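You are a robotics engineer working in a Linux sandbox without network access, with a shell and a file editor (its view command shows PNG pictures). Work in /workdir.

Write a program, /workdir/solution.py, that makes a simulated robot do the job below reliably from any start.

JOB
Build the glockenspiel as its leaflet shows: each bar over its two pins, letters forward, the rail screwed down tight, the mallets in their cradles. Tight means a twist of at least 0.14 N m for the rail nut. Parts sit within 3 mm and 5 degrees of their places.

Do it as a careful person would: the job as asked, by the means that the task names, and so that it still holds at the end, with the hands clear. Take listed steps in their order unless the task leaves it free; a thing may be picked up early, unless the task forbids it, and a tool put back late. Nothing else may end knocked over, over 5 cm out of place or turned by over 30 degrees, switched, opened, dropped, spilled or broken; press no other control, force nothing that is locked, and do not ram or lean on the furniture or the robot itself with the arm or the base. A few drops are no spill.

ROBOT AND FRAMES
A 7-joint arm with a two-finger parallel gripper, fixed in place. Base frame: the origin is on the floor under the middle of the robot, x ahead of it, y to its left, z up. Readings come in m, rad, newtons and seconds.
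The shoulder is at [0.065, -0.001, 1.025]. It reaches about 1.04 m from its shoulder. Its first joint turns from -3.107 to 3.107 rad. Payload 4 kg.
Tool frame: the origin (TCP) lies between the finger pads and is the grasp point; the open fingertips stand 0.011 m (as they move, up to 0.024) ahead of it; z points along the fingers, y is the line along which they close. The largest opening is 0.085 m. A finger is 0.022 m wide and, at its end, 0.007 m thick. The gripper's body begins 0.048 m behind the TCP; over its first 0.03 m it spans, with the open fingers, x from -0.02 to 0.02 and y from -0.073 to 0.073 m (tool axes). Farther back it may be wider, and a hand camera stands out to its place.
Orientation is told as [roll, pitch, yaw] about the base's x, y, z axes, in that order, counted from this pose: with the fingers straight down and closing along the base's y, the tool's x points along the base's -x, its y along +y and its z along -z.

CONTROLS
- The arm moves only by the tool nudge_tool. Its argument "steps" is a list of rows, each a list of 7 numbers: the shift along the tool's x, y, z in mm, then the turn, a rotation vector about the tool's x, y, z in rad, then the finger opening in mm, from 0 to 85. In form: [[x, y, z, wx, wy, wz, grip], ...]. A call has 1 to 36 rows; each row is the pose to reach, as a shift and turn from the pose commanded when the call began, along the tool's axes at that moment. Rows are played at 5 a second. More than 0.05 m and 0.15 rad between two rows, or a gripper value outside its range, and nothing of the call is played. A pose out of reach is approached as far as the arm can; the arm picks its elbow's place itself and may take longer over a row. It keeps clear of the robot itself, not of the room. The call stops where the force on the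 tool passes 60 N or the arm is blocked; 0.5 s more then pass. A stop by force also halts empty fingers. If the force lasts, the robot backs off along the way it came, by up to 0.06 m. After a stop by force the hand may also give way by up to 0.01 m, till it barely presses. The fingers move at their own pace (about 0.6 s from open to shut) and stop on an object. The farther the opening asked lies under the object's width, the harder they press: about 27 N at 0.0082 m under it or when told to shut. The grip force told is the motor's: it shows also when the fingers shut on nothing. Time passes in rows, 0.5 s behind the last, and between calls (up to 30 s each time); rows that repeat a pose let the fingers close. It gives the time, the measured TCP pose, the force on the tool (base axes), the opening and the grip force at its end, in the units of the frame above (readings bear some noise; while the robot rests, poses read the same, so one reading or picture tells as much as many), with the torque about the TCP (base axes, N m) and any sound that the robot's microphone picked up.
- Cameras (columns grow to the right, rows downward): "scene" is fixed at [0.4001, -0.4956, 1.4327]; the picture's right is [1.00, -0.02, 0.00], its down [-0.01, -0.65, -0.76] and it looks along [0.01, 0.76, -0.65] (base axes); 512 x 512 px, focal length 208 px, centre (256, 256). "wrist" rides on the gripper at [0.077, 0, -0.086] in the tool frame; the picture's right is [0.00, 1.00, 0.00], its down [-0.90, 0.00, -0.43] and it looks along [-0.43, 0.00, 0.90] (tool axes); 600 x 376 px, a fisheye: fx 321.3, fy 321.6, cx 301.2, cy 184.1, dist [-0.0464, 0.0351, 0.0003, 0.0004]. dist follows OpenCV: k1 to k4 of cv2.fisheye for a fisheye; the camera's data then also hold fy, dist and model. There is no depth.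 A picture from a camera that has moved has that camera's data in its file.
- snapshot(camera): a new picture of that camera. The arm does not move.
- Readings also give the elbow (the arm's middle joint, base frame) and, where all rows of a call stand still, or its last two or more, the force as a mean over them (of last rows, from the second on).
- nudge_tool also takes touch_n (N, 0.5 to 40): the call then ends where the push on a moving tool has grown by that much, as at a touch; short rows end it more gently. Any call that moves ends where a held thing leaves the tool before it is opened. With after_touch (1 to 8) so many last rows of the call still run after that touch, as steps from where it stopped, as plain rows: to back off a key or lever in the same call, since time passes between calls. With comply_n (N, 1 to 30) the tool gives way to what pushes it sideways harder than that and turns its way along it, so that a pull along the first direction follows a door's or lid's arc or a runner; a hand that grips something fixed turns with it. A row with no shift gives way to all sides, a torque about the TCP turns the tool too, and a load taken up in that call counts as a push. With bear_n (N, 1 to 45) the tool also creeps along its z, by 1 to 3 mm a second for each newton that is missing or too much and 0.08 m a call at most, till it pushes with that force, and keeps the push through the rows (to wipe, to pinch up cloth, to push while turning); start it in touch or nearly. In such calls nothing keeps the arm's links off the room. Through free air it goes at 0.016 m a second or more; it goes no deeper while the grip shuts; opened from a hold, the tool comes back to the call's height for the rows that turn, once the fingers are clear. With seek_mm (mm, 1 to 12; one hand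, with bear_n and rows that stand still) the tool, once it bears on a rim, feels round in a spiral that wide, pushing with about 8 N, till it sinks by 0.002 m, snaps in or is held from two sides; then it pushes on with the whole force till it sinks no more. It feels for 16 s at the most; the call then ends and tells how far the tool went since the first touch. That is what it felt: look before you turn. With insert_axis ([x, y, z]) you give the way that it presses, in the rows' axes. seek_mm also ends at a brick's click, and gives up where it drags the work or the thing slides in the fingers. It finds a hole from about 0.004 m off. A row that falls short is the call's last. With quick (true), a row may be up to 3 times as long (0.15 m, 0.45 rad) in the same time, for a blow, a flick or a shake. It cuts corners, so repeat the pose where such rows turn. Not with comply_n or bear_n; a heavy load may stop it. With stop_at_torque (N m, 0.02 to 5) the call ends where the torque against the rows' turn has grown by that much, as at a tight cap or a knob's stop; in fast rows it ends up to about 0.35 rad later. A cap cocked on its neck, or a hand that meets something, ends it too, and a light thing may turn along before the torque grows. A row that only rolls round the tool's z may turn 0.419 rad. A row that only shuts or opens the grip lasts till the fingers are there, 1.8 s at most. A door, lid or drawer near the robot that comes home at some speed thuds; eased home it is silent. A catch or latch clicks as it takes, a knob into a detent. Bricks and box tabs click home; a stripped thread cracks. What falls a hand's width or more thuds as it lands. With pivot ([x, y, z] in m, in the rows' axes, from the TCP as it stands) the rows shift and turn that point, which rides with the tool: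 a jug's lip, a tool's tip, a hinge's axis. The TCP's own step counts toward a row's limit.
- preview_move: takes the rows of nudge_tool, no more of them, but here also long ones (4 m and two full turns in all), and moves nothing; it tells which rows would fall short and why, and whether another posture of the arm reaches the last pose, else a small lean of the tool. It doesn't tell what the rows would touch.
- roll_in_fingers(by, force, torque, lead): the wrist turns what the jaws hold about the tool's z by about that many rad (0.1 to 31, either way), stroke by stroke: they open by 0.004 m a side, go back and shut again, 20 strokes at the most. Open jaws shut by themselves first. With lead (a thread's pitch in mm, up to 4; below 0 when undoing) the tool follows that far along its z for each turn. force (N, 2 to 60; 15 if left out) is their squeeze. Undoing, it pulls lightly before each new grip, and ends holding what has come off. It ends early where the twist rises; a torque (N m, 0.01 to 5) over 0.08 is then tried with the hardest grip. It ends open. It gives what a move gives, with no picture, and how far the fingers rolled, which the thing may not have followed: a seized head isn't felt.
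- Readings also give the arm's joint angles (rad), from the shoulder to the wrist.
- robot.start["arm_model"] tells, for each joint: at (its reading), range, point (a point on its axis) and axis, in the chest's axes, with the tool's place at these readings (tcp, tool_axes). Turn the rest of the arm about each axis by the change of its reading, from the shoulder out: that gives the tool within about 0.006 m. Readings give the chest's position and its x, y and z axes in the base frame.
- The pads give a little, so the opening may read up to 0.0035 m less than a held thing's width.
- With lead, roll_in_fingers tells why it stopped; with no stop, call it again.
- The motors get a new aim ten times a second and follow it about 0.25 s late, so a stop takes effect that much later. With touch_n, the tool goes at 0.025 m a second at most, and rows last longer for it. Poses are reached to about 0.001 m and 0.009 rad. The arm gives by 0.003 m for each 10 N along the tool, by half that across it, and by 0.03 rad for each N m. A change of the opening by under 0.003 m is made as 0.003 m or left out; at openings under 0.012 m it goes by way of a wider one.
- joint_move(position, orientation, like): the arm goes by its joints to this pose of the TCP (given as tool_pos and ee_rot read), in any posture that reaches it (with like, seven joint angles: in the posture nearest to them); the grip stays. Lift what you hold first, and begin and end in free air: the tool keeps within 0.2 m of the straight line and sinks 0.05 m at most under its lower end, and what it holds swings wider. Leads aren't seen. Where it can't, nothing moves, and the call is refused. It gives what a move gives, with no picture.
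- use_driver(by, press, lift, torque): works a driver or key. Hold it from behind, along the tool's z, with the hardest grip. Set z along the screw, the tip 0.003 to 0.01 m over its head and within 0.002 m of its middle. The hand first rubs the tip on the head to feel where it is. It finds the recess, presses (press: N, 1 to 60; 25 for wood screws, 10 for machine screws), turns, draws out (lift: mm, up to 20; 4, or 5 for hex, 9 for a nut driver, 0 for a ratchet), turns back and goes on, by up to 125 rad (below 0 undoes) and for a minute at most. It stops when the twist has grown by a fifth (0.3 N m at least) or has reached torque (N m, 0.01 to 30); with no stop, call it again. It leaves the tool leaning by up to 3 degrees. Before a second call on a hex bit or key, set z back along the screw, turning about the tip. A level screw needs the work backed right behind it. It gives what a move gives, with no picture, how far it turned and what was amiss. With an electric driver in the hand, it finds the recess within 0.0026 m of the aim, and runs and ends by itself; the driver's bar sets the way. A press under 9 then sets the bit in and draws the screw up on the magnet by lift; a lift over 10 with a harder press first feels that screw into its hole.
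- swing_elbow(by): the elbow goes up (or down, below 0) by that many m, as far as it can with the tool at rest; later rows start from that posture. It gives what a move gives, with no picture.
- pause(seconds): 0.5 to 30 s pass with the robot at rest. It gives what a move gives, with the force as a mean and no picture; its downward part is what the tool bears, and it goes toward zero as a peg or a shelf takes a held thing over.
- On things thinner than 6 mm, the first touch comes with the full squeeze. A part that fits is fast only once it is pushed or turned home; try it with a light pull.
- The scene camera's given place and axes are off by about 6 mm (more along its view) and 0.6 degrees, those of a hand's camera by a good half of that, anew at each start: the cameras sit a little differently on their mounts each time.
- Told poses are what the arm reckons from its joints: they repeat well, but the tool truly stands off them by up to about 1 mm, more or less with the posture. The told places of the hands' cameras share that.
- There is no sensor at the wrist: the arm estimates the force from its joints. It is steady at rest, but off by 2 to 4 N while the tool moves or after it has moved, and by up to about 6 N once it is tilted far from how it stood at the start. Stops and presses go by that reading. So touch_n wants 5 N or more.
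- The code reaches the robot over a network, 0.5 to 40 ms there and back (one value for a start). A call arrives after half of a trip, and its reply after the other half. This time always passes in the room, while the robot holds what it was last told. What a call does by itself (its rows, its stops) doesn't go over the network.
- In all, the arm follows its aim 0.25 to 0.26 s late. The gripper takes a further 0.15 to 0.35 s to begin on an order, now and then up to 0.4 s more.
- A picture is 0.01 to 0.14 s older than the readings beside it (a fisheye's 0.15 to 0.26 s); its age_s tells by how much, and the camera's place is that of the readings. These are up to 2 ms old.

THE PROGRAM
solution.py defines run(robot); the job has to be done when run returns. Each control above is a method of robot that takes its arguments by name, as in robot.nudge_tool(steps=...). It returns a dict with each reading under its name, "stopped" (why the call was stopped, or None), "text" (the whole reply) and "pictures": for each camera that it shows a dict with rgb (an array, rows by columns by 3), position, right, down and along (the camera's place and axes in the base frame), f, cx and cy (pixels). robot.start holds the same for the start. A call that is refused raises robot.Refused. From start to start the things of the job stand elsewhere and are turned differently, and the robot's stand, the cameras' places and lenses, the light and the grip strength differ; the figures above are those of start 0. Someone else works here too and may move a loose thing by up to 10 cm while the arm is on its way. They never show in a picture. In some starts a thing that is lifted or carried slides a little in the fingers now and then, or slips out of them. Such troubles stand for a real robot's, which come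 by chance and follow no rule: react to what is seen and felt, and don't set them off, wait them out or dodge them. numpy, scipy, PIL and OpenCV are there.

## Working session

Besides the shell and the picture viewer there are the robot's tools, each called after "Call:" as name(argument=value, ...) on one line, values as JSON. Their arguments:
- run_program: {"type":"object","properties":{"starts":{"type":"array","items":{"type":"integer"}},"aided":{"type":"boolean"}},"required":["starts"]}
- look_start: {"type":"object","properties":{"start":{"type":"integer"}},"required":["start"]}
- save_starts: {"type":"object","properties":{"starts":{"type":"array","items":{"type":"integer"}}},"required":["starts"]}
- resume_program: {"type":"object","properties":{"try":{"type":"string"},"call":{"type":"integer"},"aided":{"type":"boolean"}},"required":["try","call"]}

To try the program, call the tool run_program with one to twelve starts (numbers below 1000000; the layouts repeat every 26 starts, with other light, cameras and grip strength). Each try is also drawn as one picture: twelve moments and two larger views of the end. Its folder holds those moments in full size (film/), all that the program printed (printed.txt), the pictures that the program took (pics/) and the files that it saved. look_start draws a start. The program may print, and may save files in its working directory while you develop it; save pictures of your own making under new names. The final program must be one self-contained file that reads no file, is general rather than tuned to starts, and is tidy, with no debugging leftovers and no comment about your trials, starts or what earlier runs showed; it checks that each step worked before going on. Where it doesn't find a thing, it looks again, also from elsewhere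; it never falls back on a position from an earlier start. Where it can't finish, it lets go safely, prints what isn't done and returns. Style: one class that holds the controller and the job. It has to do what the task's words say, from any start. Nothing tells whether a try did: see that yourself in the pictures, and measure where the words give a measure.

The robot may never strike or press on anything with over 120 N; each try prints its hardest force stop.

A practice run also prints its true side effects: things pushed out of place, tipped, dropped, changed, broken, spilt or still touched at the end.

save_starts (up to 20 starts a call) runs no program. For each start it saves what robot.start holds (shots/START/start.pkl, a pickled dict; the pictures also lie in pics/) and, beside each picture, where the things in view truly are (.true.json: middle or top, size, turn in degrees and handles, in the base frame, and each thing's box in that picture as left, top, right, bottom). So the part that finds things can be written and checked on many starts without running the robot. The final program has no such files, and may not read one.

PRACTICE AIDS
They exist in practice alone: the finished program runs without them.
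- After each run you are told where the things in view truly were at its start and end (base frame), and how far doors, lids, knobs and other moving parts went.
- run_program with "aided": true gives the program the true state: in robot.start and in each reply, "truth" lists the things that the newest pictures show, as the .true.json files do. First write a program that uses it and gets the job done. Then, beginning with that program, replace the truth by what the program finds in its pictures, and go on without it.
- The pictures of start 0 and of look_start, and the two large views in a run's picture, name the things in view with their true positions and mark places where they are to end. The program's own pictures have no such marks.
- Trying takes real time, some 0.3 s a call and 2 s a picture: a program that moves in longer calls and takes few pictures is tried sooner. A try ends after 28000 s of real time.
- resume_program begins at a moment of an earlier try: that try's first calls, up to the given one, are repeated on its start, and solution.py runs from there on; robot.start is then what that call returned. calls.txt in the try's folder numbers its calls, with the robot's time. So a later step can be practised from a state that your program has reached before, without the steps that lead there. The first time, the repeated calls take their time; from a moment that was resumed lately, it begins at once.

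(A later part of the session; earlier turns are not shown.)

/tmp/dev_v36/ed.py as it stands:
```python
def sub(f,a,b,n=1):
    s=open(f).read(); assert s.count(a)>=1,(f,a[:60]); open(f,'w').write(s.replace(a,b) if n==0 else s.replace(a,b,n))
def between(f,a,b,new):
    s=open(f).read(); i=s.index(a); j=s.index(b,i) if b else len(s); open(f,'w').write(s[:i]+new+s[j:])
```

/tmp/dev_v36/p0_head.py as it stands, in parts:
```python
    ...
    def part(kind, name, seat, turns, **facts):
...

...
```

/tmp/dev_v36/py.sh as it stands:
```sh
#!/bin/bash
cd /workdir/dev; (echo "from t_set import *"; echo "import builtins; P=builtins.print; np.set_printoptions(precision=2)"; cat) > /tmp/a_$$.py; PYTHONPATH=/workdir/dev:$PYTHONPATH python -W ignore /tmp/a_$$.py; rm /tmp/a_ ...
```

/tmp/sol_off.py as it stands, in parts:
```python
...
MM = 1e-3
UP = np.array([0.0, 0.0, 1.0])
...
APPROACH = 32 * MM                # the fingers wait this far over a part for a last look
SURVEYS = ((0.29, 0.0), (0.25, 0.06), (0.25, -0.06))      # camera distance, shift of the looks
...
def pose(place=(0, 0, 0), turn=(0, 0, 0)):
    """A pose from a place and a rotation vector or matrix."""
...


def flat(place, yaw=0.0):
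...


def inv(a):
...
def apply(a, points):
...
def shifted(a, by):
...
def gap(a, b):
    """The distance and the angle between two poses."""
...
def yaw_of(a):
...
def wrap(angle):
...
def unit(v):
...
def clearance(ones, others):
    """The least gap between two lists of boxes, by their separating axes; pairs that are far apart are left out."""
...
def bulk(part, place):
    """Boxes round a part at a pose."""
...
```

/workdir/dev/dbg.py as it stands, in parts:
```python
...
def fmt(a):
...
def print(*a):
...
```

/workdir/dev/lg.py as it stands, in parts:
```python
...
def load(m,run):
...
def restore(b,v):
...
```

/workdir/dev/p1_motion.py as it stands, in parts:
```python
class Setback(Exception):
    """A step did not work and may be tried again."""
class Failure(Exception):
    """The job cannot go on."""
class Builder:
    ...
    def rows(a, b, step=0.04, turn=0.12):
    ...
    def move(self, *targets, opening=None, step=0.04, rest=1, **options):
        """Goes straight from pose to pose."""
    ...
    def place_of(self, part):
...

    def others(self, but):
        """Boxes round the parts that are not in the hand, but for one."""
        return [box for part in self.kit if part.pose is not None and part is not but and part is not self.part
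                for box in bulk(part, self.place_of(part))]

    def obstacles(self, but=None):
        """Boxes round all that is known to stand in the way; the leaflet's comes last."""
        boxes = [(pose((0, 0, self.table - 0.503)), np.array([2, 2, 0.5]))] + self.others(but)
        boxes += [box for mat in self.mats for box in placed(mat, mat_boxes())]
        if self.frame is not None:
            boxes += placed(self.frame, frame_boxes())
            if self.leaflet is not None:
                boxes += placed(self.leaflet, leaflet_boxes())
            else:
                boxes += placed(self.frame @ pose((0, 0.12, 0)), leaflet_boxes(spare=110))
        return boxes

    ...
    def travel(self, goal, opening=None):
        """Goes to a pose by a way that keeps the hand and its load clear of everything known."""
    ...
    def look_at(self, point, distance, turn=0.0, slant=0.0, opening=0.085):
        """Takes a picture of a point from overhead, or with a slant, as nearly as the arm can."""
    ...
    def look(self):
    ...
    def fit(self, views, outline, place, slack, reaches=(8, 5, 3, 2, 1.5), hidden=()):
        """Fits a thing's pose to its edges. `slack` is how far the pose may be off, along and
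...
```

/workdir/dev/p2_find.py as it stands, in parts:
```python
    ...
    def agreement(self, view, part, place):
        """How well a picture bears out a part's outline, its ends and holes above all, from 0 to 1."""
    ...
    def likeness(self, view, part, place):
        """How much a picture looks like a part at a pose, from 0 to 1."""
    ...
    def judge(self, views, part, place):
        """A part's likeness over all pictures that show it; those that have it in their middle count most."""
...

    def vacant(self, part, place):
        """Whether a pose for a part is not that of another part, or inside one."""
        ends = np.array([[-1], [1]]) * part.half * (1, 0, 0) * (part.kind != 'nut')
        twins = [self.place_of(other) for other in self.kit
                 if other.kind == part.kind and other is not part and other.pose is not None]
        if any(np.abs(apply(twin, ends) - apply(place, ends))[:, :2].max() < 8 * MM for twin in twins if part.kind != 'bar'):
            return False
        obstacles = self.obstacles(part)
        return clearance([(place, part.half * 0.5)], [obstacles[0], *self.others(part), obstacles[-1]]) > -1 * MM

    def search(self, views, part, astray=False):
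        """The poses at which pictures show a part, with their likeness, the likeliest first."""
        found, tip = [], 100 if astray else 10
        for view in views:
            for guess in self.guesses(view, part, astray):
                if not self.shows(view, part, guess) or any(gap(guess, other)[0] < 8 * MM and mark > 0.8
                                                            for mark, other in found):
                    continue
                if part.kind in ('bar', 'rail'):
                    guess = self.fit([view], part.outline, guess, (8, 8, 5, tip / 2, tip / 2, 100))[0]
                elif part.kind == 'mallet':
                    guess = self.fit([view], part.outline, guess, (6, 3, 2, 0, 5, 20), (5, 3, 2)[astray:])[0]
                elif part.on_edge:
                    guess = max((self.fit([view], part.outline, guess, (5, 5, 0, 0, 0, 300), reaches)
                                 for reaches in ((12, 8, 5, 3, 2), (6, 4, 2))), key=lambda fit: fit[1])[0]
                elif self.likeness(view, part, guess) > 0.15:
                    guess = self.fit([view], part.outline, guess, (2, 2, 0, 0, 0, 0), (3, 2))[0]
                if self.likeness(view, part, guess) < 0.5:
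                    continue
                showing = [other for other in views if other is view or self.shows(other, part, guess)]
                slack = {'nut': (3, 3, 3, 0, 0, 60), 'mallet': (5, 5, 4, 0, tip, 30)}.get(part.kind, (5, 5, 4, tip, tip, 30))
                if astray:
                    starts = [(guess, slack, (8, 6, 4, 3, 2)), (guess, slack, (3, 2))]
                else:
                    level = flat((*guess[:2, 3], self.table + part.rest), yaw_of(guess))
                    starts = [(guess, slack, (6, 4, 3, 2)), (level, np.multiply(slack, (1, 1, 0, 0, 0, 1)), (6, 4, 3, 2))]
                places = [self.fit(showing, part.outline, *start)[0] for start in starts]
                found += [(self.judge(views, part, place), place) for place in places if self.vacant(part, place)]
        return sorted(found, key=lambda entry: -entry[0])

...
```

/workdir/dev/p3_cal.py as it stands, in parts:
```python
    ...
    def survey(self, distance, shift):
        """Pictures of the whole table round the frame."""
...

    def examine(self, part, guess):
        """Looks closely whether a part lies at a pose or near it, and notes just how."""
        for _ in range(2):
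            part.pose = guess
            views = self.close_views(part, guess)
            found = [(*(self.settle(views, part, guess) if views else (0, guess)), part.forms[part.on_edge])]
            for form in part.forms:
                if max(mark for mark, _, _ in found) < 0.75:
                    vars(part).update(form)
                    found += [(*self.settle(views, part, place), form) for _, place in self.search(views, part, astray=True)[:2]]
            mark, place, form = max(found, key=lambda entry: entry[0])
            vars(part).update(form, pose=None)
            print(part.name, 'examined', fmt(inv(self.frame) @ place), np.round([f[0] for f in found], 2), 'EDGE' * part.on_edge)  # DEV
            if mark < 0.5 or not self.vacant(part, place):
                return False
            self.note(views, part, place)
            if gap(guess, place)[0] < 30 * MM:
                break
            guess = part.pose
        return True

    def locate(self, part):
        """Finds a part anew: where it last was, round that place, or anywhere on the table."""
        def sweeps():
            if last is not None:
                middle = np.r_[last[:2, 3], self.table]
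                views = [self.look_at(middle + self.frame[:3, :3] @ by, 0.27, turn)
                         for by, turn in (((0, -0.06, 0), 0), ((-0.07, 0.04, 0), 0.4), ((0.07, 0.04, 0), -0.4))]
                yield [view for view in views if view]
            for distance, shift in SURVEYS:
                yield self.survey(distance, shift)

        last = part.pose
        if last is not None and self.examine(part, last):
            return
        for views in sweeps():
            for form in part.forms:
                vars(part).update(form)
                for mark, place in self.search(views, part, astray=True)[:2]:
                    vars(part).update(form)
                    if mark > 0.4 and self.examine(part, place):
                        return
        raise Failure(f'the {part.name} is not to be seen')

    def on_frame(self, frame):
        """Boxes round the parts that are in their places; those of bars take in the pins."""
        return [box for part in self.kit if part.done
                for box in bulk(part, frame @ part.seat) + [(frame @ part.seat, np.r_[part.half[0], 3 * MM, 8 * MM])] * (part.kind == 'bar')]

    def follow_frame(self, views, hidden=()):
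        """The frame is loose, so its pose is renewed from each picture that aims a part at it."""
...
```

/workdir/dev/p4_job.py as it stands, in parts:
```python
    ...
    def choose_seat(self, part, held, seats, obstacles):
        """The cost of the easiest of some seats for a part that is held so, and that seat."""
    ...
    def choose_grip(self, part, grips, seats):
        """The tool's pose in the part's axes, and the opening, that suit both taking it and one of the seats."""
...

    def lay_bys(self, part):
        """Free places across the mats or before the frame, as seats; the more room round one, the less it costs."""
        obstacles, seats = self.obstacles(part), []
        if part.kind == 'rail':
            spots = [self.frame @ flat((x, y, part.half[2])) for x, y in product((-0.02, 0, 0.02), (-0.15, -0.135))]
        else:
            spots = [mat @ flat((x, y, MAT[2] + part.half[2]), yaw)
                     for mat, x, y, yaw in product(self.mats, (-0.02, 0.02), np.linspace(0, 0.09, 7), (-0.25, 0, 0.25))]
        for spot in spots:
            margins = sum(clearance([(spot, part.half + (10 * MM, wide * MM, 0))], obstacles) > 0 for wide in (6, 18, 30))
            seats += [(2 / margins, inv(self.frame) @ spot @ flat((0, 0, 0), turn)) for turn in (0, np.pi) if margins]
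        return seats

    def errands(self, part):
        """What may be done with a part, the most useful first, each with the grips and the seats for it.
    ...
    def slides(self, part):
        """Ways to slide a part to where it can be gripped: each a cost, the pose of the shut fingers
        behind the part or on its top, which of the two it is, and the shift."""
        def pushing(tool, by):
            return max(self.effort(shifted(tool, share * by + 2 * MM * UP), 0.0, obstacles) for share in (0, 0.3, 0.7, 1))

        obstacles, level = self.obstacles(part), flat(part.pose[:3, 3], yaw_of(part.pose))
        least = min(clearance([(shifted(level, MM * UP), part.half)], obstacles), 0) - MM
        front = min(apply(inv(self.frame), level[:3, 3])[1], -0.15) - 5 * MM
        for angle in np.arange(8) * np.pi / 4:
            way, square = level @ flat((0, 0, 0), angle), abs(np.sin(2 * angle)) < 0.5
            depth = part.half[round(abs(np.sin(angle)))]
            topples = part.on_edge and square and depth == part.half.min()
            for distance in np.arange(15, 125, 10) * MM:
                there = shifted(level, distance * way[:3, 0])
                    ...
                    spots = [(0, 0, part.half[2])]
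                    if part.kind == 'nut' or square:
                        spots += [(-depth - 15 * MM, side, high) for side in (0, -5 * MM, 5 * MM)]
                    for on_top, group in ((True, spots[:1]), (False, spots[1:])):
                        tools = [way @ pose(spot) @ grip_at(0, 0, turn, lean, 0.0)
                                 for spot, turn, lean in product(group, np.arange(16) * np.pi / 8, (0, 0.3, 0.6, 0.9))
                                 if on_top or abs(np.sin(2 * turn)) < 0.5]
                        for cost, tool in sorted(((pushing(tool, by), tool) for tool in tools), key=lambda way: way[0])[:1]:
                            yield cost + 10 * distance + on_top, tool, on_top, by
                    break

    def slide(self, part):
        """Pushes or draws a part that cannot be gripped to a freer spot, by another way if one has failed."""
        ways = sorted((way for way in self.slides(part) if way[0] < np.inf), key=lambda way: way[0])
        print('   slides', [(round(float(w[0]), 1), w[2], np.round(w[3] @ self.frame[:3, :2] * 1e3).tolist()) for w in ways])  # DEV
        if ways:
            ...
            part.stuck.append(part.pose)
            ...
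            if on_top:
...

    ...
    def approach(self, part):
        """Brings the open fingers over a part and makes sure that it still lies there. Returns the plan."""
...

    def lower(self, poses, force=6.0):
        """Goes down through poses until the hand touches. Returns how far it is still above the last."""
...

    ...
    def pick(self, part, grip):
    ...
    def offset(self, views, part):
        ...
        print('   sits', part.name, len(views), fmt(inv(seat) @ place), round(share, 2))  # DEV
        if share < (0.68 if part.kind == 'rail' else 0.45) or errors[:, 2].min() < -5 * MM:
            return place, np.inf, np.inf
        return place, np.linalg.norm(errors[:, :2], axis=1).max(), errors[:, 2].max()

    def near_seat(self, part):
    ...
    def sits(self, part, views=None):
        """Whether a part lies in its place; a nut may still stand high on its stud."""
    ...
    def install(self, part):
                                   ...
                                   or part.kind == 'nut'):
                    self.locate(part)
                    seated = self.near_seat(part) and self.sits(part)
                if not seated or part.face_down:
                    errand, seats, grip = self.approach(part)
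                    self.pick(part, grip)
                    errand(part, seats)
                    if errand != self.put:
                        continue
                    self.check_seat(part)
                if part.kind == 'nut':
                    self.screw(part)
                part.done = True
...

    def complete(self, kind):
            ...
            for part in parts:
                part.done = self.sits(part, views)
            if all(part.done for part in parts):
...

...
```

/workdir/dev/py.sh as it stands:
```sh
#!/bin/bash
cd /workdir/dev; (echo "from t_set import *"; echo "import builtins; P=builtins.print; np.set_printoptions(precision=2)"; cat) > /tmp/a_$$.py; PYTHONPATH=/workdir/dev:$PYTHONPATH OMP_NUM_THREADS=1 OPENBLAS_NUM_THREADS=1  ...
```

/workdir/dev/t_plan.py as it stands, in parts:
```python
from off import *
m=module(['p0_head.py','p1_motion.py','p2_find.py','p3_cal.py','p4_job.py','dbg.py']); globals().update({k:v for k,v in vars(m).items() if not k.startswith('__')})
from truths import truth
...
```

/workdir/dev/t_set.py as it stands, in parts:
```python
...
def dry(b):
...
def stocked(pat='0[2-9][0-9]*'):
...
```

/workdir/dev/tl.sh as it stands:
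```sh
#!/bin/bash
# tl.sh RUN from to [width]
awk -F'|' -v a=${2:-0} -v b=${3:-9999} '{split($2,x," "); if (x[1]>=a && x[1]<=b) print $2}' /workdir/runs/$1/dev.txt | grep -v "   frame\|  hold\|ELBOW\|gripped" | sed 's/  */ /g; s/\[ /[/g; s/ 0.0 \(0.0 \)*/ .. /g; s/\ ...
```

```bash
cd /workdir/dev; python - <<'E'
from ed import *
f='p3_cal.py'
sub(f,'''    def examine(self, part, guess):
        """Looks closely whether a part lies at a pose or near it, and notes just how."""''','''    def examine(self, part, guess, least=0.5):
        """Looks closely whether a part lies at a pose or near it, with at least that likeness, and notes just how."""''')
sub(f,'''            vars(part).update(form, pose=None)
''','''            if part.kind in ('bar', 'rail') and abs(place[2, 1]) > abs(place[2, 2]):
                place, form = place @ pose(turn=(-np.copysign(np.pi / 2, place[2, 1]), 0, 0)), part.forms[not form['on_edge']]
            vars(part).update(form, pose=None)
''')
sub(f,'if mark < 0.5 or not self.vacant','if mark < least or not self.vacant')
between(f,'    def locate(self, part):','    def on_frame','''    def locate(self, part):
        """Finds a part anew: where it last was, round that place, or anywhere on the table, at last even if it is faint."""
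        def sweeps():
            if last is not None:
                middle = np.r_[last[:2, 3], self.table]
                views = [self.look_at(middle + self.frame[:3, :3] @ by, 0.27, turn)
                         for by, turn in (((0, -0.06, 0), 0), ((-0.07, 0.04, 0), 0.4), ((0.07, 0.04, 0), -0.4))]
                yield [view for view in views if view], 0.5
            for (distance, shift), least in zip(SURVEYS, (0.5, 0.42, 0.34)):
                yield self.survey(distance, shift), least

        last, doubts = part.pose, []
        if last is not None and self.examine(part, last):
            return
        for views, least in sweeps():
            for form in part.forms:
                vars(part).update(form)
                for mark, place in self.search(views, part, astray=True)[:2]:
                    vars(part).update(form)
                    if mark > 0.4 and self.examine(part, place, least):
                        return
        raise Failure(f'the {part.name} is not to be seen')

    def neighbours(self, part, within):
        """The loose parts that lie that near to one."""
        return [other for other in self.kit if other is not part and not other.done and other.pose is not None
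                and clearance(bulk(part, part.pose), bulk(other, other.pose)) < within]

''')
sub(f,'last, doubts = part.pose, []','last = part.pose')
f='p2_find.py'
between(f,'    def vacant(','    def search(','''    def vacant(self, part, place):
        """Whether a pose for a part is not that of another part, or inside one. A loose nut may have been knocked away."""
        others = [other for other in self.kit if other is not part and other.pose is not None
                  and (other.done or other.kind != 'nut' or part.kind == 'nut')]
        ends = np.array([[-1], [1]]) * part.half * (1, 0, 0) * (part.kind != 'nut')
        if any(np.abs(apply(self.place_of(other), ends) - apply(place, ends))[:, :2].max() < 8 * MM
               for other in others if other.kind == part.kind != 'bar'):
            return False
        table, *_, leaflet = self.obstacles()
        boxes = [box for other in others for box in bulk(other, self.place_of(other))]
        return clearance([(place, part.half * 0.5)], [table, leaflet, *boxes]) > -1 * MM

''')
f='p1_motion.py'
between(f,'    def others(self, but):','    def obstacles','')
sub(f,'''np.array([2, 2, 0.5]))] + self.others(but)
''','''np.array([2, 2, 0.5]))]
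        boxes += [box for part in self.kit if part.pose is not None and part is not but and part is not self.part
                  for box in bulk(part, self.place_of(part))]
''')
f='p4_job.py'
sub(f,'''    def lay_bys(self, part):
        """Free places across the mats or before the frame, as seats; the more room round one, the less it costs."""
        obstacles, seats = self.obstacles(part), []''','''    def lay_bys(self, part, avoid=()):
        """Free places across the mats or before the frame, as seats; the more room round one, the less it costs."""
        obstacles, seats = [*self.obstacles(part), *avoid], []''')
sub(f,'''                            yield cost + 10 * distance + on_top, tool, on_top, by
                    break
''','''                            ways += [(cost + 10 * distance + on_top, tool, on_top, by)] * bool(cost < np.inf)
                    break
        return sorted(ways, key=lambda way: way[0])
''')
sub(f,'''each a cost, the pose of the shut fingers
        behind the part or on its top, which of the two it is, and the shift."""''','''the easiest first: each a cost, the pose
        of the shut fingers behind the part or on its top, which of the two it is, and the shift."""''')
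sub(f,'obstacles, level = self.obstacles(part), flat(part.pose[:3, 3], yaw_of(part.pose))','obstacles, level, ways = self.obstacles(part), flat(part.pose[:3, 3], yaw_of(part.pose)), []')
between(f,'    def slide(self, part):','    def lower(','''    def slide(self, part, ways):
        """Pushes or draws a part to a freer spot, by another way if one has failed."""
        _, tool, on_top, by = ways[sum(gap(part.pose, other)[0] < 8 * MM for other in part.stuck) % len(ways)]
        part.stuck.append(part.pose)
        self.travel(shifted(tool, APPROACH * UP), 0.0)
        self.lower(self.rows(self.aim, shifted(tool, -5 * MM * UP * on_top), 0.003))
        if on_top:
            self.move(shifted(self.aim, by), step=0.004, bear_n=9)
        else:
            self.move(shifted(self.aim, 2 * MM * UP * bool(self.reading['stopped'])))
            self.move(shifted(self.aim, by), step=0.004, touch_n=14)
            self.move(shifted(self.aim, -3 * MM * unit(by)))
        part.pose = shifted(part.pose, (self.tool - tool)[:3, 3] * (1, 1, 0))

    def make_room(self, part):
        """Slides a part that cannot be gripped, or else lays aside a loose part that stands in the way of that."""
        ways = self.slides(part)
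        print('   slides', [(round(float(w[0]), 1), w[2], np.round(w[3] @ self.frame[:3, :2] * 1e3).tolist()) for w in ways])  # DEV
        if ways:
            return self.slide(part, ways)
        for other in sorted(self.neighbours(part, 0.1), key=lambda other: len(other.tried)):
            place, other.pose = other.pose, None
            ways = self.slides(part)
            other.pose = place
            if ways and self.examine(other, place):
                spots = self.lay_bys(other, bulk(part, shifted(part.pose, ways[0][3])))
                if self.fetch(other, lambda _: [(self.lay_down, other.grips, spots)]):
                    return

    def plan(self, part, errands):
        """The best errand that a grip allows, its seats, that grip and the opening."""
        for errand, grips, seats in errands(part):
            way = self.choose_grip(part, grips, seats)
            if way:
                return errand, seats, *way
        return None

    def fetch(self, part, errands):
        """Brings the open fingers over a part, makes sure that it still lies there, takes it and runs one of
        the errands. Returns which, or None if there is no room for the fingers."""
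        for _ in range(3):
            plan = self.plan(part, errands)
            if not plan:
                return None
            errand, seats, grip, opening = plan
            self.travel(shifted(part.pose @ grip, APPROACH * UP), opening)
            view = self.look()
            slack = (2, 2, 0, 0, 0, 40) if part.kind == 'nut' else (4, 4, 0, 0, 0, 40)
            place, share = self.fit([view], part.outline, part.pose, slack, (10, 7, 5, 3, 2, 1.5))
            mark = max(self.likeness(view, part, place), self.agreement(view, part, place), share * part.on_edge)
            print(part.name, 'seen', errand.__name__, fmt(inv(self.frame) @ place), round(mark, 2), 'tool', fmt(inv(self.frame) @ self.tool), opening)  # DEV
            distance, angle = gap(part.pose, place)
            if mark < 0.58 or distance < 7 * MM and angle < 0.15:
                break
            part.pose = place
        part.tried.append(part.pose @ grip)
        if mark < 0.58 or distance > 7 * MM:
            raise Setback('it is not where it was')
        part.pose = place
        self.pick(part, grip)
        errand(part, seats)
        return errand

''')
sub(f,'''        if share < (0.68 if part.kind == 'rail' else 0.45) or errors[:, 2].min() < -5 * MM:
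''','''        mistaken = part.kind == 'bar' and share < 0.8 and self.judge(views, part, place) < 0.4
        if share < (0.68 if part.kind == 'rail' else 0.45) or mistaken or errors[:, 2].min() < -5 * MM:
''')
sub(f,'''                    self.locate(part)
                    seated = self.near_seat(part) and self.sits(part)
                if not seated or part.face_down:
                    errand, seats, grip = self.approach(part)
                    self.pick(part, grip)
                    errand(part, seats)
                    if errand != self.put:
''','''                    self.locate(part)
                    for other in self.neighbours(part, 0):
                        self.examine(other, other.pose)
                    seated = self.near_seat(part) and self.sits(part)
                if not seated or part.face_down:
                    errand = self.fetch(part, self.errands)
                    if errand is None:
                        self.make_room(part)
                        raise Setback('there was no room for the fingers')
                    if errand != self.put:
''')
sub(f,'part.done = self.sits(part, views)','part.done = self.sits(part, views) or self.sits(part)')
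E
grep -n "approach\|others(" p*.py t_set.py t_plan.py dbg.py lg.py off.py drop.py| cut -c1-140
```

```text
t_set.py:35:        ia=[i for i,v in enumerate(L) if v['tags'][0]=='approach']
dbg.py:56:    v0=[v for v in LL if v['tags'][0]=='approach'][0]
lg.py:14:    v0=[v for v in L if v['tags'][0]=='approach'][:1]
```

```bash
cd /workdir/dev; sed -i "s/v\['tags'\]\[0\]=='approach'/v['tags'][0] in('approach','fetch')/" t_set.py dbg.py lg.py; python - <<'E'
from ed import *
sub('p4_job.py','''                    for other in self.neighbours(part, 0):
                        self.examine(other, other.pose)
''','''                    for nut in (other for other in self.neighbours(part, 0) if other.kind == 'nut'):
                        self.examine(nut, nut.pose)
''')
E
./mk.sh p4_job.py dbg.py; cat lg.py t_plan.py; ./py.sh <<'E'
import time
b,L=load(m,'054_start70'); restore(b,L[68]); dry(b); p=b.kit[7]; p.pose=L[67]['poses'][p.name]; b.aim=L[68]['tool']
P(m.fmt(inv(b.frame)@p.pose)); t=time.time()
P(b.plan(p,b.errands),b.slides(p),time.time()-t)
for o in b.neighbours(p,0.1):
    pl,o.pose=o.pose,None; w=b.slides(p); o.pose=pl
    P(o.name,m.fmt(inv(b.frame)@pl),[(round(x[0],1),x[2],x[3]@b.frame[:3,:2]*1e3) for x in w],time.time()-t)
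    if w:
        spots=b.lay_bys(o,bulk(p,shifted(p.pose,w[0][3]))); r=b.plan(o,lambda _:[(b.lay_down,o.grips,spots)])
        P(len(spots),r and m.fmt(b.choose_seat(o,inv(r[2]),spots,b.obstacles(o))[1]),time.time()-t)
b,L=load(m,'054_start73'); p=b.kit[0]; restore(b,L[21]); P([(round(a,2),m.fmt(inv(b.frame)@x)) for a,x in b.search(L[21:24],p,True)[:2]])
E
```

```text
import pickle,glob,hashlib,cv2,numpy as np,sys,os
from off import module,Dummy
def load(m,run):
    run=glob.glob('/workdir/runs/'+run)[0]; L=pickle.load(open(run+'/log.pkl','rb')); s=int(run.split('start')[-1])
    if not os.path.exists(run+'/md5.pkl'):
        pickle.dump({hashlib.md5(np.ascontiguousarray(cv2.imread(f)[...,::-1]).tobytes()).hexdigest():f for f in glob.glob(run+'/pics/*wrist.png')},open(run+'/md5.pkl','wb'))
    H=pickle.load(open(run+'/md5.pkl','rb'))
    class V(dict):
        def __missing__(self,k):
            if k=='image': self[k]=cv2.imread(H[self['md5']])[...,::-1].astype(np.float32)*np.float32(self.get('balance',1)); return self[k]
            if k=='grain': self[k]=np.median(np.linalg.norm(cv2.Laplacian(self['image'],-1),axis=2)); return self[k]
            raise KeyError(k)
    r=Dummy(); r.start=pickle.load(open(f'/workdir/shots/{s%26}/start.pkl','rb')); b=m.Builder(r)
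    v0=[v for v in L if v['tags'][0] in('approach','fetch')][:1]
    if v0 and 'mats' not in v0[0]: restore(b,v0[0]); b.mats=b.find_mats()
    return b,[V(v) for v in L]
def restore(b,v):
    b.frame=v['frame']; b.trim=v['trim']; b.table=b.frame[2,3]; b.leaflet=v['leaflet']; b.held=v['held']; b.part=None; b.mats=v.get('mats',b.mats)
    for p in b.kit:
        p.pose=v['poses'][p.name]; p.done=p.name in v['done']
        if p.name==v['part']: b.part=p
def mod(): return module(['p0_head.py','p1_motion.py','p2_find.py','p3_cal.py','p4_job.py','dbg.py'])
if __name__=='__main__':
    from vm import tile
    m=mod(); b,L=load(m,sys.argv[1]); sc=float(sys.argv[2]); cols=int(sys.argv[3])
    ims=[]
    for i in map(int,sys.argv[4:]):
        im=cv2.resize((255*(L[i]['image'][...,::-1]/255)**0.7).astype(np.uint8),None,fx=sc,fy=sc,interpolation=cv2.INTER_AREA)
        cv2.putText(im,f"{i} {L[i]['tags'][0]}",(5,15),0,0.5,(0,255,255)); ims.append(im)
    cv2.imwrite('/workdir/v/a.png',tile(ims,cols))
from off import *
m=module(['p0_head.py','p1_motion.py','p2_find.py','p3_cal.py','p4_job.py','dbg.py']); globals().update({k:v for k,v in vars(m).items() if not k.startswith('__')})
from truths import truth
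extra={s%26:T for s,b,V,T in sets(m)}
for s in map(int,sys.argv[1:]):
    r=Dummy(); r.start=pickle.load(open(f'/workdir/shots/{s}/start.pkl','rb')); b=Builder(r); T=extra.get(s,truth(s))
    tp=lambda t:flat(t['centre'],np.radians(t['yaw']))
    t=[t for t in T if t['name']=='glockenspiel frame'][0]; b.frame=flat((*t['centre'][:2],0.725),np.radians(t['yaw']))
    for t in T:
        if 'leaflet' in t['name']: b.leaflet=flat((*t['centre'][:2],0.725),np.radians(t['yaw']))@pose((0,-0.095,0))
    def play(poses,opening=None,**k):
        b.aim=poses[-1]; b.opening=opening or b.opening; b.reading=dict(b.reading,tool_pos=b.aim[:3,3],ee_rot=Rotation.from_matrix(b.aim[:3,:3]@np.diag([-1.,1,-1])).as_euler('xyz'))
    b.play=play; b.lift_elbow=lambda:None; b.look=lambda:1; t0=time.time(); b.aim=hand(apply(b.frame,(0,-0.1,0.2)),0.7,0.3)
    for p in b.kit:
        name={'bar':'tone bar','rail':'keeper rail','nut':'rail nut','mallet':'mallet'}[p.kind]
        tt=[t for t in T if t['name']==name and (p.kind!='bar' or abs(t['size'][1]-p.length)<0.001)]
        tt=tt[int(p.name[:5] in('right','front')):]
        if tt: p.pose=tp(tt[0])@flat((0,0,0.0005*(p.kind=='bar')),np.pi/2*(p.kind=='bar'))
    b.mats=b.find_mats(); b.survey=lambda *a:[]; b.take_stock(); out=[]
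    for p in b.kit:
        if p.pose is None: p.done=True; p.pose=b.frame@p.seat; continue
        try:
            if p.kind=='nut' and len(b.close_views(p,p.pose))<3: out.append('FEWVIEWS')
            w=b.choose_grip(p,p.grips,p.seats)
            if w is None: raise Setback('no room')
            g,o=w; G=p.pose@g; b.travel(shifted(G,APPROACH*UP),o); b.part,b.held=p,inv(g); b.aim=shifted(G,0.02*UP)
            c,seat=b.choose_seat(p,b.held,p.seats,b.obstacles()); H=shifted(b.frame@seat,(p.hover+0.01)*UP)@g; b.travel(H); b.part=None; b.aim=shifted(H,0.01*UP)
            if p.kind=='nut' and (tilt_of(G)>0.5 or o<0.03): out.append(f"{p.kind[0]}{tilt_of(G):.2f}/{b.stretch(G)*1e3:.0f}/{o*1e3:.0f}"+(f"/roll{tilt_of(seat):.2f}/{b.stretch(H):.3f}" if p.kind=='rail' and tilt_of(seat)>0 else '')+(f"/L{clearance(placed(G,hand_boxes(o)),b.obstacles()[-1:])*1e3:.0f}/s{b.choose_stroke(p)[1]}" if p.kind=='nut' else ''))
        except (Setback,Failure) as e: out.append(f'{p.name}:{e}'.upper()); b.part=None
        p.done=True
    print(s,' '.join(out),round(time.time()-t0))
[-174.79  -24.88    2.5 ] [-0.   -0.   89.81]
None [] 6.661813735961914
rail [ -17.84 -158.21    4.  ] [  -0.      0.   -179.58] [(np.float64(2.0), True, array([ -0.3, -91. ]))] 12.310593128204346
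0 None 12.908732891082764
left nut [-190.9    37.99   11.  ] [-0.   -0.   41.67] [] 18.34544348716736
front mallet [-285.14  120.4    19.  ] [-0.  -0.  -2.8] [] 23.638464212417603
[(np.float64(0.87), '[-185.1    1.1    0.8] [ 1.51 -0.76 80.76]'), (np.float64(0.87), '[-185.06    1.23    0.71] [ 2.38 -0.84 80.74]')]
```

```bash
cd /workdir/dev; ./py.sh <<'E'
b,L=load(m,'054_start70'); restore(b,L[68]); dry(b); p=b.kit[7]; p.pose=L[67]['poses'][p.name]; b.aim=L[68]['tool']
for q in b.kit[7:]: P(q.name,m.fmt(inv(b.frame)@q.pose))
P([m.fmt(inv(b.frame)@x) for x in b.mats])
R=[]
for run,b,L in stocked('0[45]*'):
    r=inv(b.frame)@b.kit[8].pose if b.kit[8].pose is not None else None
    if r is None: continue
    mats=[inv(b.frame)@x for x in b.mats]
    c=[apply(x,(-np.sign(x[0,3])*0.1,-0.15,0))[:2]*1e3 for x in mats]
    c2=[apply(x,(-np.sign(x[0,3])*0.1,0.15,0))[:1]*1e3 for x in mats]
    P(run[4:],r[:2,3]*1e3,round(np.degrees(wrap(2*yaw_of(r))/2)),*c,*c2,len(b.lay_bys(b.kit[8])))
E
```

```text
pink bar [-174.79  -24.88    2.5 ] [-0.   -0.   89.81]
rail [ -17.84 -158.21    4.  ] [  -0.      0.   -179.58]
left nut [-190.9    37.99   11.  ] [-0.   -0.   41.67]
right nut [349.32  45.97  11.  ] [ 0.    0.   42.05]
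rear mallet [299.63 103.67  19.  ] [ 0.  -0.  -5.5]
front mallet [-285.14  120.4    19.  ] [-0.  -0.  -2.8]
['[-290.96   -0.04    0.  ] [ 0.    0.   -2.78]', '[287.72 -16.41   0.  ] [ 0.    0.   -5.54]']
start73 [  27.46 -162.55] -1 [-225.56 -149.14] [ 218.36 -115.91] [-215.26] [235.45] 12
start72 [   4.74 -180.12] 5 [-181.85 -204.74] [ 209.31 -138.42] [-223.1] [185.5] 10
start71 [  43.16 -239.88] 1 [-197.26 -188.28] [ 182.94 -210.45] [-217.78] [182.2] 8
start70 [ -17.97 -158.19] 0 [-198.49 -154.75] [ 173.59 -155.97] [-184.04] [202.43] 8
start69 [   4.1 -160.9] -4 [-215.89 -187.  ] [ 179.55 -179.6 ] [-189.31] [228.32] 8
start68 [  26.44 -198.4 ] -4 [-219.15 -157.88] [ 217.82 -202.02] [-206.52] [216.01] 0
start67 [   7.53 -196.15] -1 [-183.66 -160.  ] [ 222.04 -173.42] [-189.23] [224.28] 8
start66 [  14.57 -145.45] 5 [-180.42 -157.85] [ 219.74 -159.99] [-197.65] [196.76] 8
start65 [  11.13 -207.39] -2 [-194.52 -204.16] [ 238.04 -212.83] [-210.61] [178.45] 12
start60 [  -8.4  -210.11] 2 [-191.2  -211.26] [ 197.62 -185.63] [-213.24] [175.97] 12
start53 [   5.54 -156.98] 2 [-187.24 -173.48] [ 184.38 -150.23] [-197.45] [183.29] 0
start50 [  31.27 -189.25] -3 [-182.86 -251.41] [ 224.73 -177.26] [-201.34] [204.81] 0
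start64 [  -3.6  -150.51] -5 [-200.67 -131.37] [ 191.11 -169.81] [-191.73] [212.28] 12
start62 [ -10.07 -197.13] -4 [-206.05 -181.1 ] [ 177.22 -157.03] [-208.99] [179.36] 0
start61 [ -14.19 -165.9 ] 2 [-223.69 -193.95] [ 183.59 -197.81] [-212.05] [198.4] 8
start59 [   2.79 -149.8 ] -5 [-186.51 -160.87] [ 178.57 -159.41] [-192.13] [251.93] 4
start57 [ -21.41 -164.72] -5 [-211.41 -178.02] [ 227.38 -132.48] [-203.14] [232.38] 12
start78 [ -11.36 -183.44] -3 [-201.88 -196.4 ] [ 209.67 -204.53] [-198.42] [185.6] 12
start58 [  17.13 -184.56] -7 [-200.2  -212.41] [ 240.83 -191.71] [-204.11] [200.2] 12
start56 [ -44.48 -178.59] 0 [-229.85 -160.96] [ 188.82 -218.11] [-199.37] [223.44] 12
start55 [  18.17 -169.64] 5 [-174.16 -186.56] [ 227.74 -192.47] [-204.49] [184.] 8
start54 [  22.47 -158.38] 3 [-192.92 -212.16] [ 203.01 -184.05] [-214.43] [180.18] 12
start63 [  39.18 -176.64] -6 [-201.77 -202.58] [ 218.85 -194.05] [-214.35] [212.54] 12
start51 [ -18.15 -157.73] 9 [-204.97 -215.15] [ 242.25 -184.22] [-198.14] [175.47] 12
start49 [ -19.61 -172.25] -8 [-207.79 -169.91] [ 220.95 -181.4 ] [-188.38] [223.27] 12
start48 [ -22.22 -156.68] -2 [-201.95 -208.43] [ 222.1  -186.56] [-218.01] [180.12] 12
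```

```bash
cd /workdir/dev; cat > t_gap.txt <<'E'
import os,time
half=int(os.environ['H'])
for n,(run,b,L) in enumerate(stocked('0[45]*')):
    if n%2!=half: continue
    out=[]
    for side in (-1,1):
        cand=[p for p in b.kit[:8] if side*(inv(b.frame)@p.pose)[0,3]>0]
        p=cand[rng.integers(len(cand))]; keep=p.pose; obs=b.obstacles(p)
        for k in range(400):
            pl=b.frame@flat((side*rng.uniform(0.172,0.215),rng.uniform(-0.04,0.01),0.0025),np.pi/2+rng.normal()*0.1)
            if clearance([(pl,p.half)],obs)>0: break
        else: out.append('nofit'); continue
        p.pose=pl; x=(inv(b.frame)@pl)[0,3]*1e3
        if b.choose_grip(p,p.grips,p.seats): r='grip'
        else:
            w=b.slides(p)
            if w: r='slide'+str(np.round(w[0][3]@b.frame[:3,:2]*1e3))
            else:
                r='STUCK'
                for o in b.neighbours(p,0.1):
                    q,o.pose=o.pose,None; w=b.slides(p); o.pose=q
                    if w: r+=f' {o.name}{np.round(w[0][3]@b.frame[:3,:2]*1e3)}/{len(b.lay_bys(o,bulk(p,shifted(p.pose,w[0][3]))))}'
        out.append(f'{p.name[:4]} {x:.0f} {r}'); p.pose=keep
    P(run[9:],' | '.join(out))
E
H=0 ./py.sh < t_gap.txt > /tmp/g0 & H=1 ./py.sh < t_gap.txt > /tmp/g1; wait; cat /tmp/g0 /tmp/g1
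```

```text
73 pink -181 slide[-17. -13.] | teal 207 slide[ -4. -41.]
71 blue -183 STUCK front mallet[-72.  71.]/96 | nofit
69 gree -183 slide[ -2. -61.] | oran 192 slide[ 9. 70.]
67 nofit | yell 208 slide[-21.   1.]
65 blue -179 slide[  8. -71.] | yell 186 slide[-20. 109.]
53 pink -180 slide[ -3. 101.] | nofit
64 pink -177 slide[  3. -61.] | oran 184 slide[ -4. -91.]
61 red  -196 grip | oran 177 slide[ 2. 61.]
57 red  -188 slide[-4. 71.] | oran 210 grip
58 blue -177 slide[  5. -61.] | teal 177 slide[-4. 81.]
55 gree -180 slide[-5. 61.] | yell 177 slide[-4. 61.]
63 pink -180 slide[11. 80.] | yell 188 grip
49 pink -177 slide[ -1. -51.] | oran 181 slide[-4. 81.]
72 pink -184 slide[ -1. 121.] | teal 178 slide[  6. -81.]
70 blue -175 STUCK rail[   1. -111.]/0 left nut[ -1. 121.]/114 | nofit
68 blue -183 slide[  4. -51.] | purp 186 slide[  1. -71.]
66 blue -176 STUCK left nut[ -5. 101.]/124 | yell 183 slide[ -1. 101.]
60 red  -187 slide[-6. 71.] | nofit
50 red  -179 slide[-31.  -2.] | oran 197 slide[  0. -81.]
62 blue -178 slide[-4. 81.] | nofit
59 gree -174 slide[ 1. 91.] | purp 186 slide[15. 15.]
78 red  -177 slide[-84.  88.] | oran 174 slide[ -1. -51.]
56 red  -179 slide[  3. -51.] | oran 190 slide[10. 70.]
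54 blue -186 slide[  3. 111.] | purp 175 slide[-4. 91.]
51 red  -182 slide[ 2. 71.] | yell 185 grip
48 blue -191 grip | oran 173 slide[-0. 81.]
```

```bash
cd /workdir/dev; python - <<'E'
from ed import *
sub('p4_job.py','product((-0.02, 0, 0.02), (-0.15, -0.135))]','product(np.linspace(-0.03, 0.03, 7), (-0.15, -0.135))]')
sub('p4_job.py','''            margins = sum(clearance([(spot, part.half + (10 * MM, wide * MM, 0))], obstacles) > 0 for wide in (6, 18, 30))''','''            margins = sum(clearance([(spot, part.half + np.array(room) * MM)], obstacles) > 0
                          for room in ((3, 6, 0), (10, 18, 0), (10, 30, 0)))''')
E
./mk.sh p4_job.py dbg.py drop.py; ./py.sh <<'E'
b,L=load(m,'054_start70'); restore(b,L[68]); dry(b); p=b.kit[7]; p.pose=L[67]['poses'][p.name]; b.aim=L[68]['tool']
o=b.kit[8]
pl,o.pose=o.pose,None; w=b.slides(p); o.pose=pl
spots=b.lay_bys(o,bulk(p,shifted(p.pose,w[0][3]))); r=b.plan(o,lambda _:[(b.lay_down,o.grips,spots)])
P(len(spots),r and m.fmt(b.choose_seat(o,inv(r[2]),spots,b.obstacles(o))[1]))
E
cat rs.sh; grep -n "" ../runs/054_start70/calls.txt | sed -n '1,3p'; python - <<'E'
import re
for l in open('/workdir/runs/054_start70/calls.txt'):
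    t=re.findall(r'[\d.]+',l)
    if ' 29' in l[:30] or ' 28' in l[:30]: print(l.strip()[:100])
E
```

```text
8 [  10. -150.    4.] [  0.   0. 180.]
#!/bin/bash
# rs.sh RUN view parts [extra files]: prepares a resume experiment and prints the call number
cd /workdir/dev; echo "$1,$2,$3" > case.txt; ./mk.sh p4_job.py dbg.py $4 exp10.py; grep snapshot ../runs/$1/calls.txt | sed -n "$(($2+1))p"
1:1 9.0 s joint_move
2:2 10.1 s nudge_tool
3:3 10.1 s snapshot
13 28.8 s nudge_tool
14 28.8 s snapshot
189 281.1 s nudge_tool
190 281.1 s snapshot
191 285.4 s nudge_tool
192 285.4 s snapshot
193 290.0 s nudge_tool
194 290.0 s snapshot
195 292.9 s nudge_tool
196 292.9 s snapshot
```

```bash
cd /workdir/dev; cat exp10.py; ./rs.sh 054_start70 61 "pink bar,rail"
```

```text
def run(robot):
    tr,i,name=open('/workdir/dev/case.txt').read().strip().split(','); b=resumed(robot,tr,int(i))
    try:
        for n in name.split('+'):
            p=[p for p in b.kit if p.name==n][0]
            if p.pose is None: p.pose=pickle.load(open(f'/workdir/runs/{tr}/log.pkl','rb'))[int(i)+1]['poses'][n]
            b.install(p)
    except Failure as e: print('Stopped',e)
    finally: pickle.dump(LOG,open('log.pkl','wb'))
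190 281.1 s snapshot
```

```bash
cd /workdir/dev; ./rs.sh 054_start70 61 "pink bar+rail"
```

```text
190 281.1 s snapshot
```

Call:
resume_program(try="054_start70", call=190, aided=true)

```text
start 70: the program ran to its end; ended at 441 s after 75 calls; force stops 0; side effects: none; picture: runs/055_start70/film.png
truly, at the start (base frame, m): glockenspiel frame middle [0.55, 0.362, 0.756], turned -42.0 degrees; tone bar middle [0.311, 0.496, 0.742], turned -45.0 degrees; tone bar middle [0.76, 0.058, 0.742], turned -48.0 degrees; tone bar middle [0.655, 0.173, 0.742], turned -48.0 degrees; tone bar middle [0.237, 0.569, 0.742], turned -45.0 degrees; tone bar middle [0.69, 0.135, 0.742], turned -48.0 degrees; tone bar middle [0.347, 0.459, 0.742], turned -45.0 degrees; tone bar middle [0.725, 0.096, 0.742], turned -48.0 degrees; tone bar middle [0.274, 0.532, 0.742], turned -45.0 degrees; keeper rail middle [0.431, 0.256, 0.729], turned -42.0 degrees; mallet middle [0.422, 0.639, 0.744], turned -45.0 degrees; mallet middle [0.844, 0.234, 0.744], turned -48.0 degrees; rail nut middle [0.434, 0.518, 0.736], turned 57.0 degrees; patch lead middle [0.828, -0.108, 0.728]; parts rest middle [0.752, 0.156, 0.738], turned -48.0 degrees
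truly, at the end (base frame, m): glockenspiel frame middle [0.55, 0.362, 0.756], turned -42.0 degrees; tone bar middle [0.488, 0.454, 0.759], turned -42.0 degrees; tone bar middle [0.512, 0.435, 0.759], turned -42.0 degrees; tone bar middle [0.537, 0.416, 0.759], turned -42.0 degrees; tone bar middle [0.56, 0.395, 0.759], turned -42.0 degrees; tone bar middle [0.584, 0.376, 0.759], turned -42.0 degrees; tone bar middle [0.609, 0.358, 0.759], turned -42.0 degrees; tone bar middle [0.632, 0.338, 0.759], turned -42.0 degrees; tone bar middle [0.656, 0.316, 0.759], turned -42.0 degrees; keeper rail middle [0.595, 0.412, 0.772], turned -42.0 degrees; mallet middle [0.422, 0.639, 0.744], turned -45.0 degrees; mallet middle [0.844, 0.234, 0.744], turned -48.0 degrees; rail nut middle [0.435, 0.519, 0.736], turned 60.0 degrees; rail nut middle [0.84, 0.161, 0.736], turned 151.0 degrees; glockenspiel leaflet middle [0.76, 0.552, 0.858], turned -44.0 degrees; parts rest middle [0.335, 0.556, 0.738], turned -45.0 degrees
truly, parts that move: c six piano key turns from 0 (shut) to 3 (open) degrees: -0 at the start, -0 to -0 on the way, -0 at the end; b five piano key turns from 0 (shut) to 3 (open) degrees: -0 at the start, -0 to -0 on the way, -0 at the end
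```

```bash
cd /workdir/dev; ./tl.sh 055_start70 | head -30; ./mk.sh p4_job.py dbg.py drop.py
```

```text
2 rail examined [-17 -158 4. ] [0 0. -179] [0.97] 
3 rail seen lay_down [-17 -159 4. ] [0 0. -179] 1.0 tool [60 -158 57] [-179 0.23 0.6 ] 0.031000000000000003
3 laid t 322 tool [88 -150 25] [180 0.11 0.2 ] F [0.3, -0.6, 0.7] T [0.13, -0.03, -0.1] w 0.0179 43 []
3 The pink bar: there was no room for the fingers.
6 pink bar examined [-174 -25 2.5 ] [0 0 89] [0.95] 
6 slides [(2.1, True, [-0.0, -101])]
6 The pink bar: there was no room for the fingers.
10 pink bar examined [-175 -124 2.5 ] [0. 0 89] [0.96] 
11 pink bar seen put [-175 -124 2.5 ] [0. 0 89] 1.0 tool [-176 -169 56] [180 0. 89] 0.038000000000000006
13 sink -0.3 [-0.16 -0.23 5.49] [0.14 0.08 0.13] 
14 sits pink bar 1 [-0.28 -0.31 1.18] [0.29 -1.66 0.26] 1.0
15 rail seen put [9.94 -149 3.84] [0.11 0.11 179] 1.0 tool [-68 -150 57] [-179 -0.11 -179] 0.031000000000000003
17 rail t 425 tool [-79 67 79] [-179 1.72 -179] F [-1.1, -0.5, -0.7] T [0.06, -0.11, -0.1] w 0.0179 42 []
17 sink 0.2 [0.4 0.03 0.69] [0.13 -0.04 0.09] 
20 sits rail 3 [-0.95 0.01 0.06] [0.11 -0.06 0.21] 0.91
```

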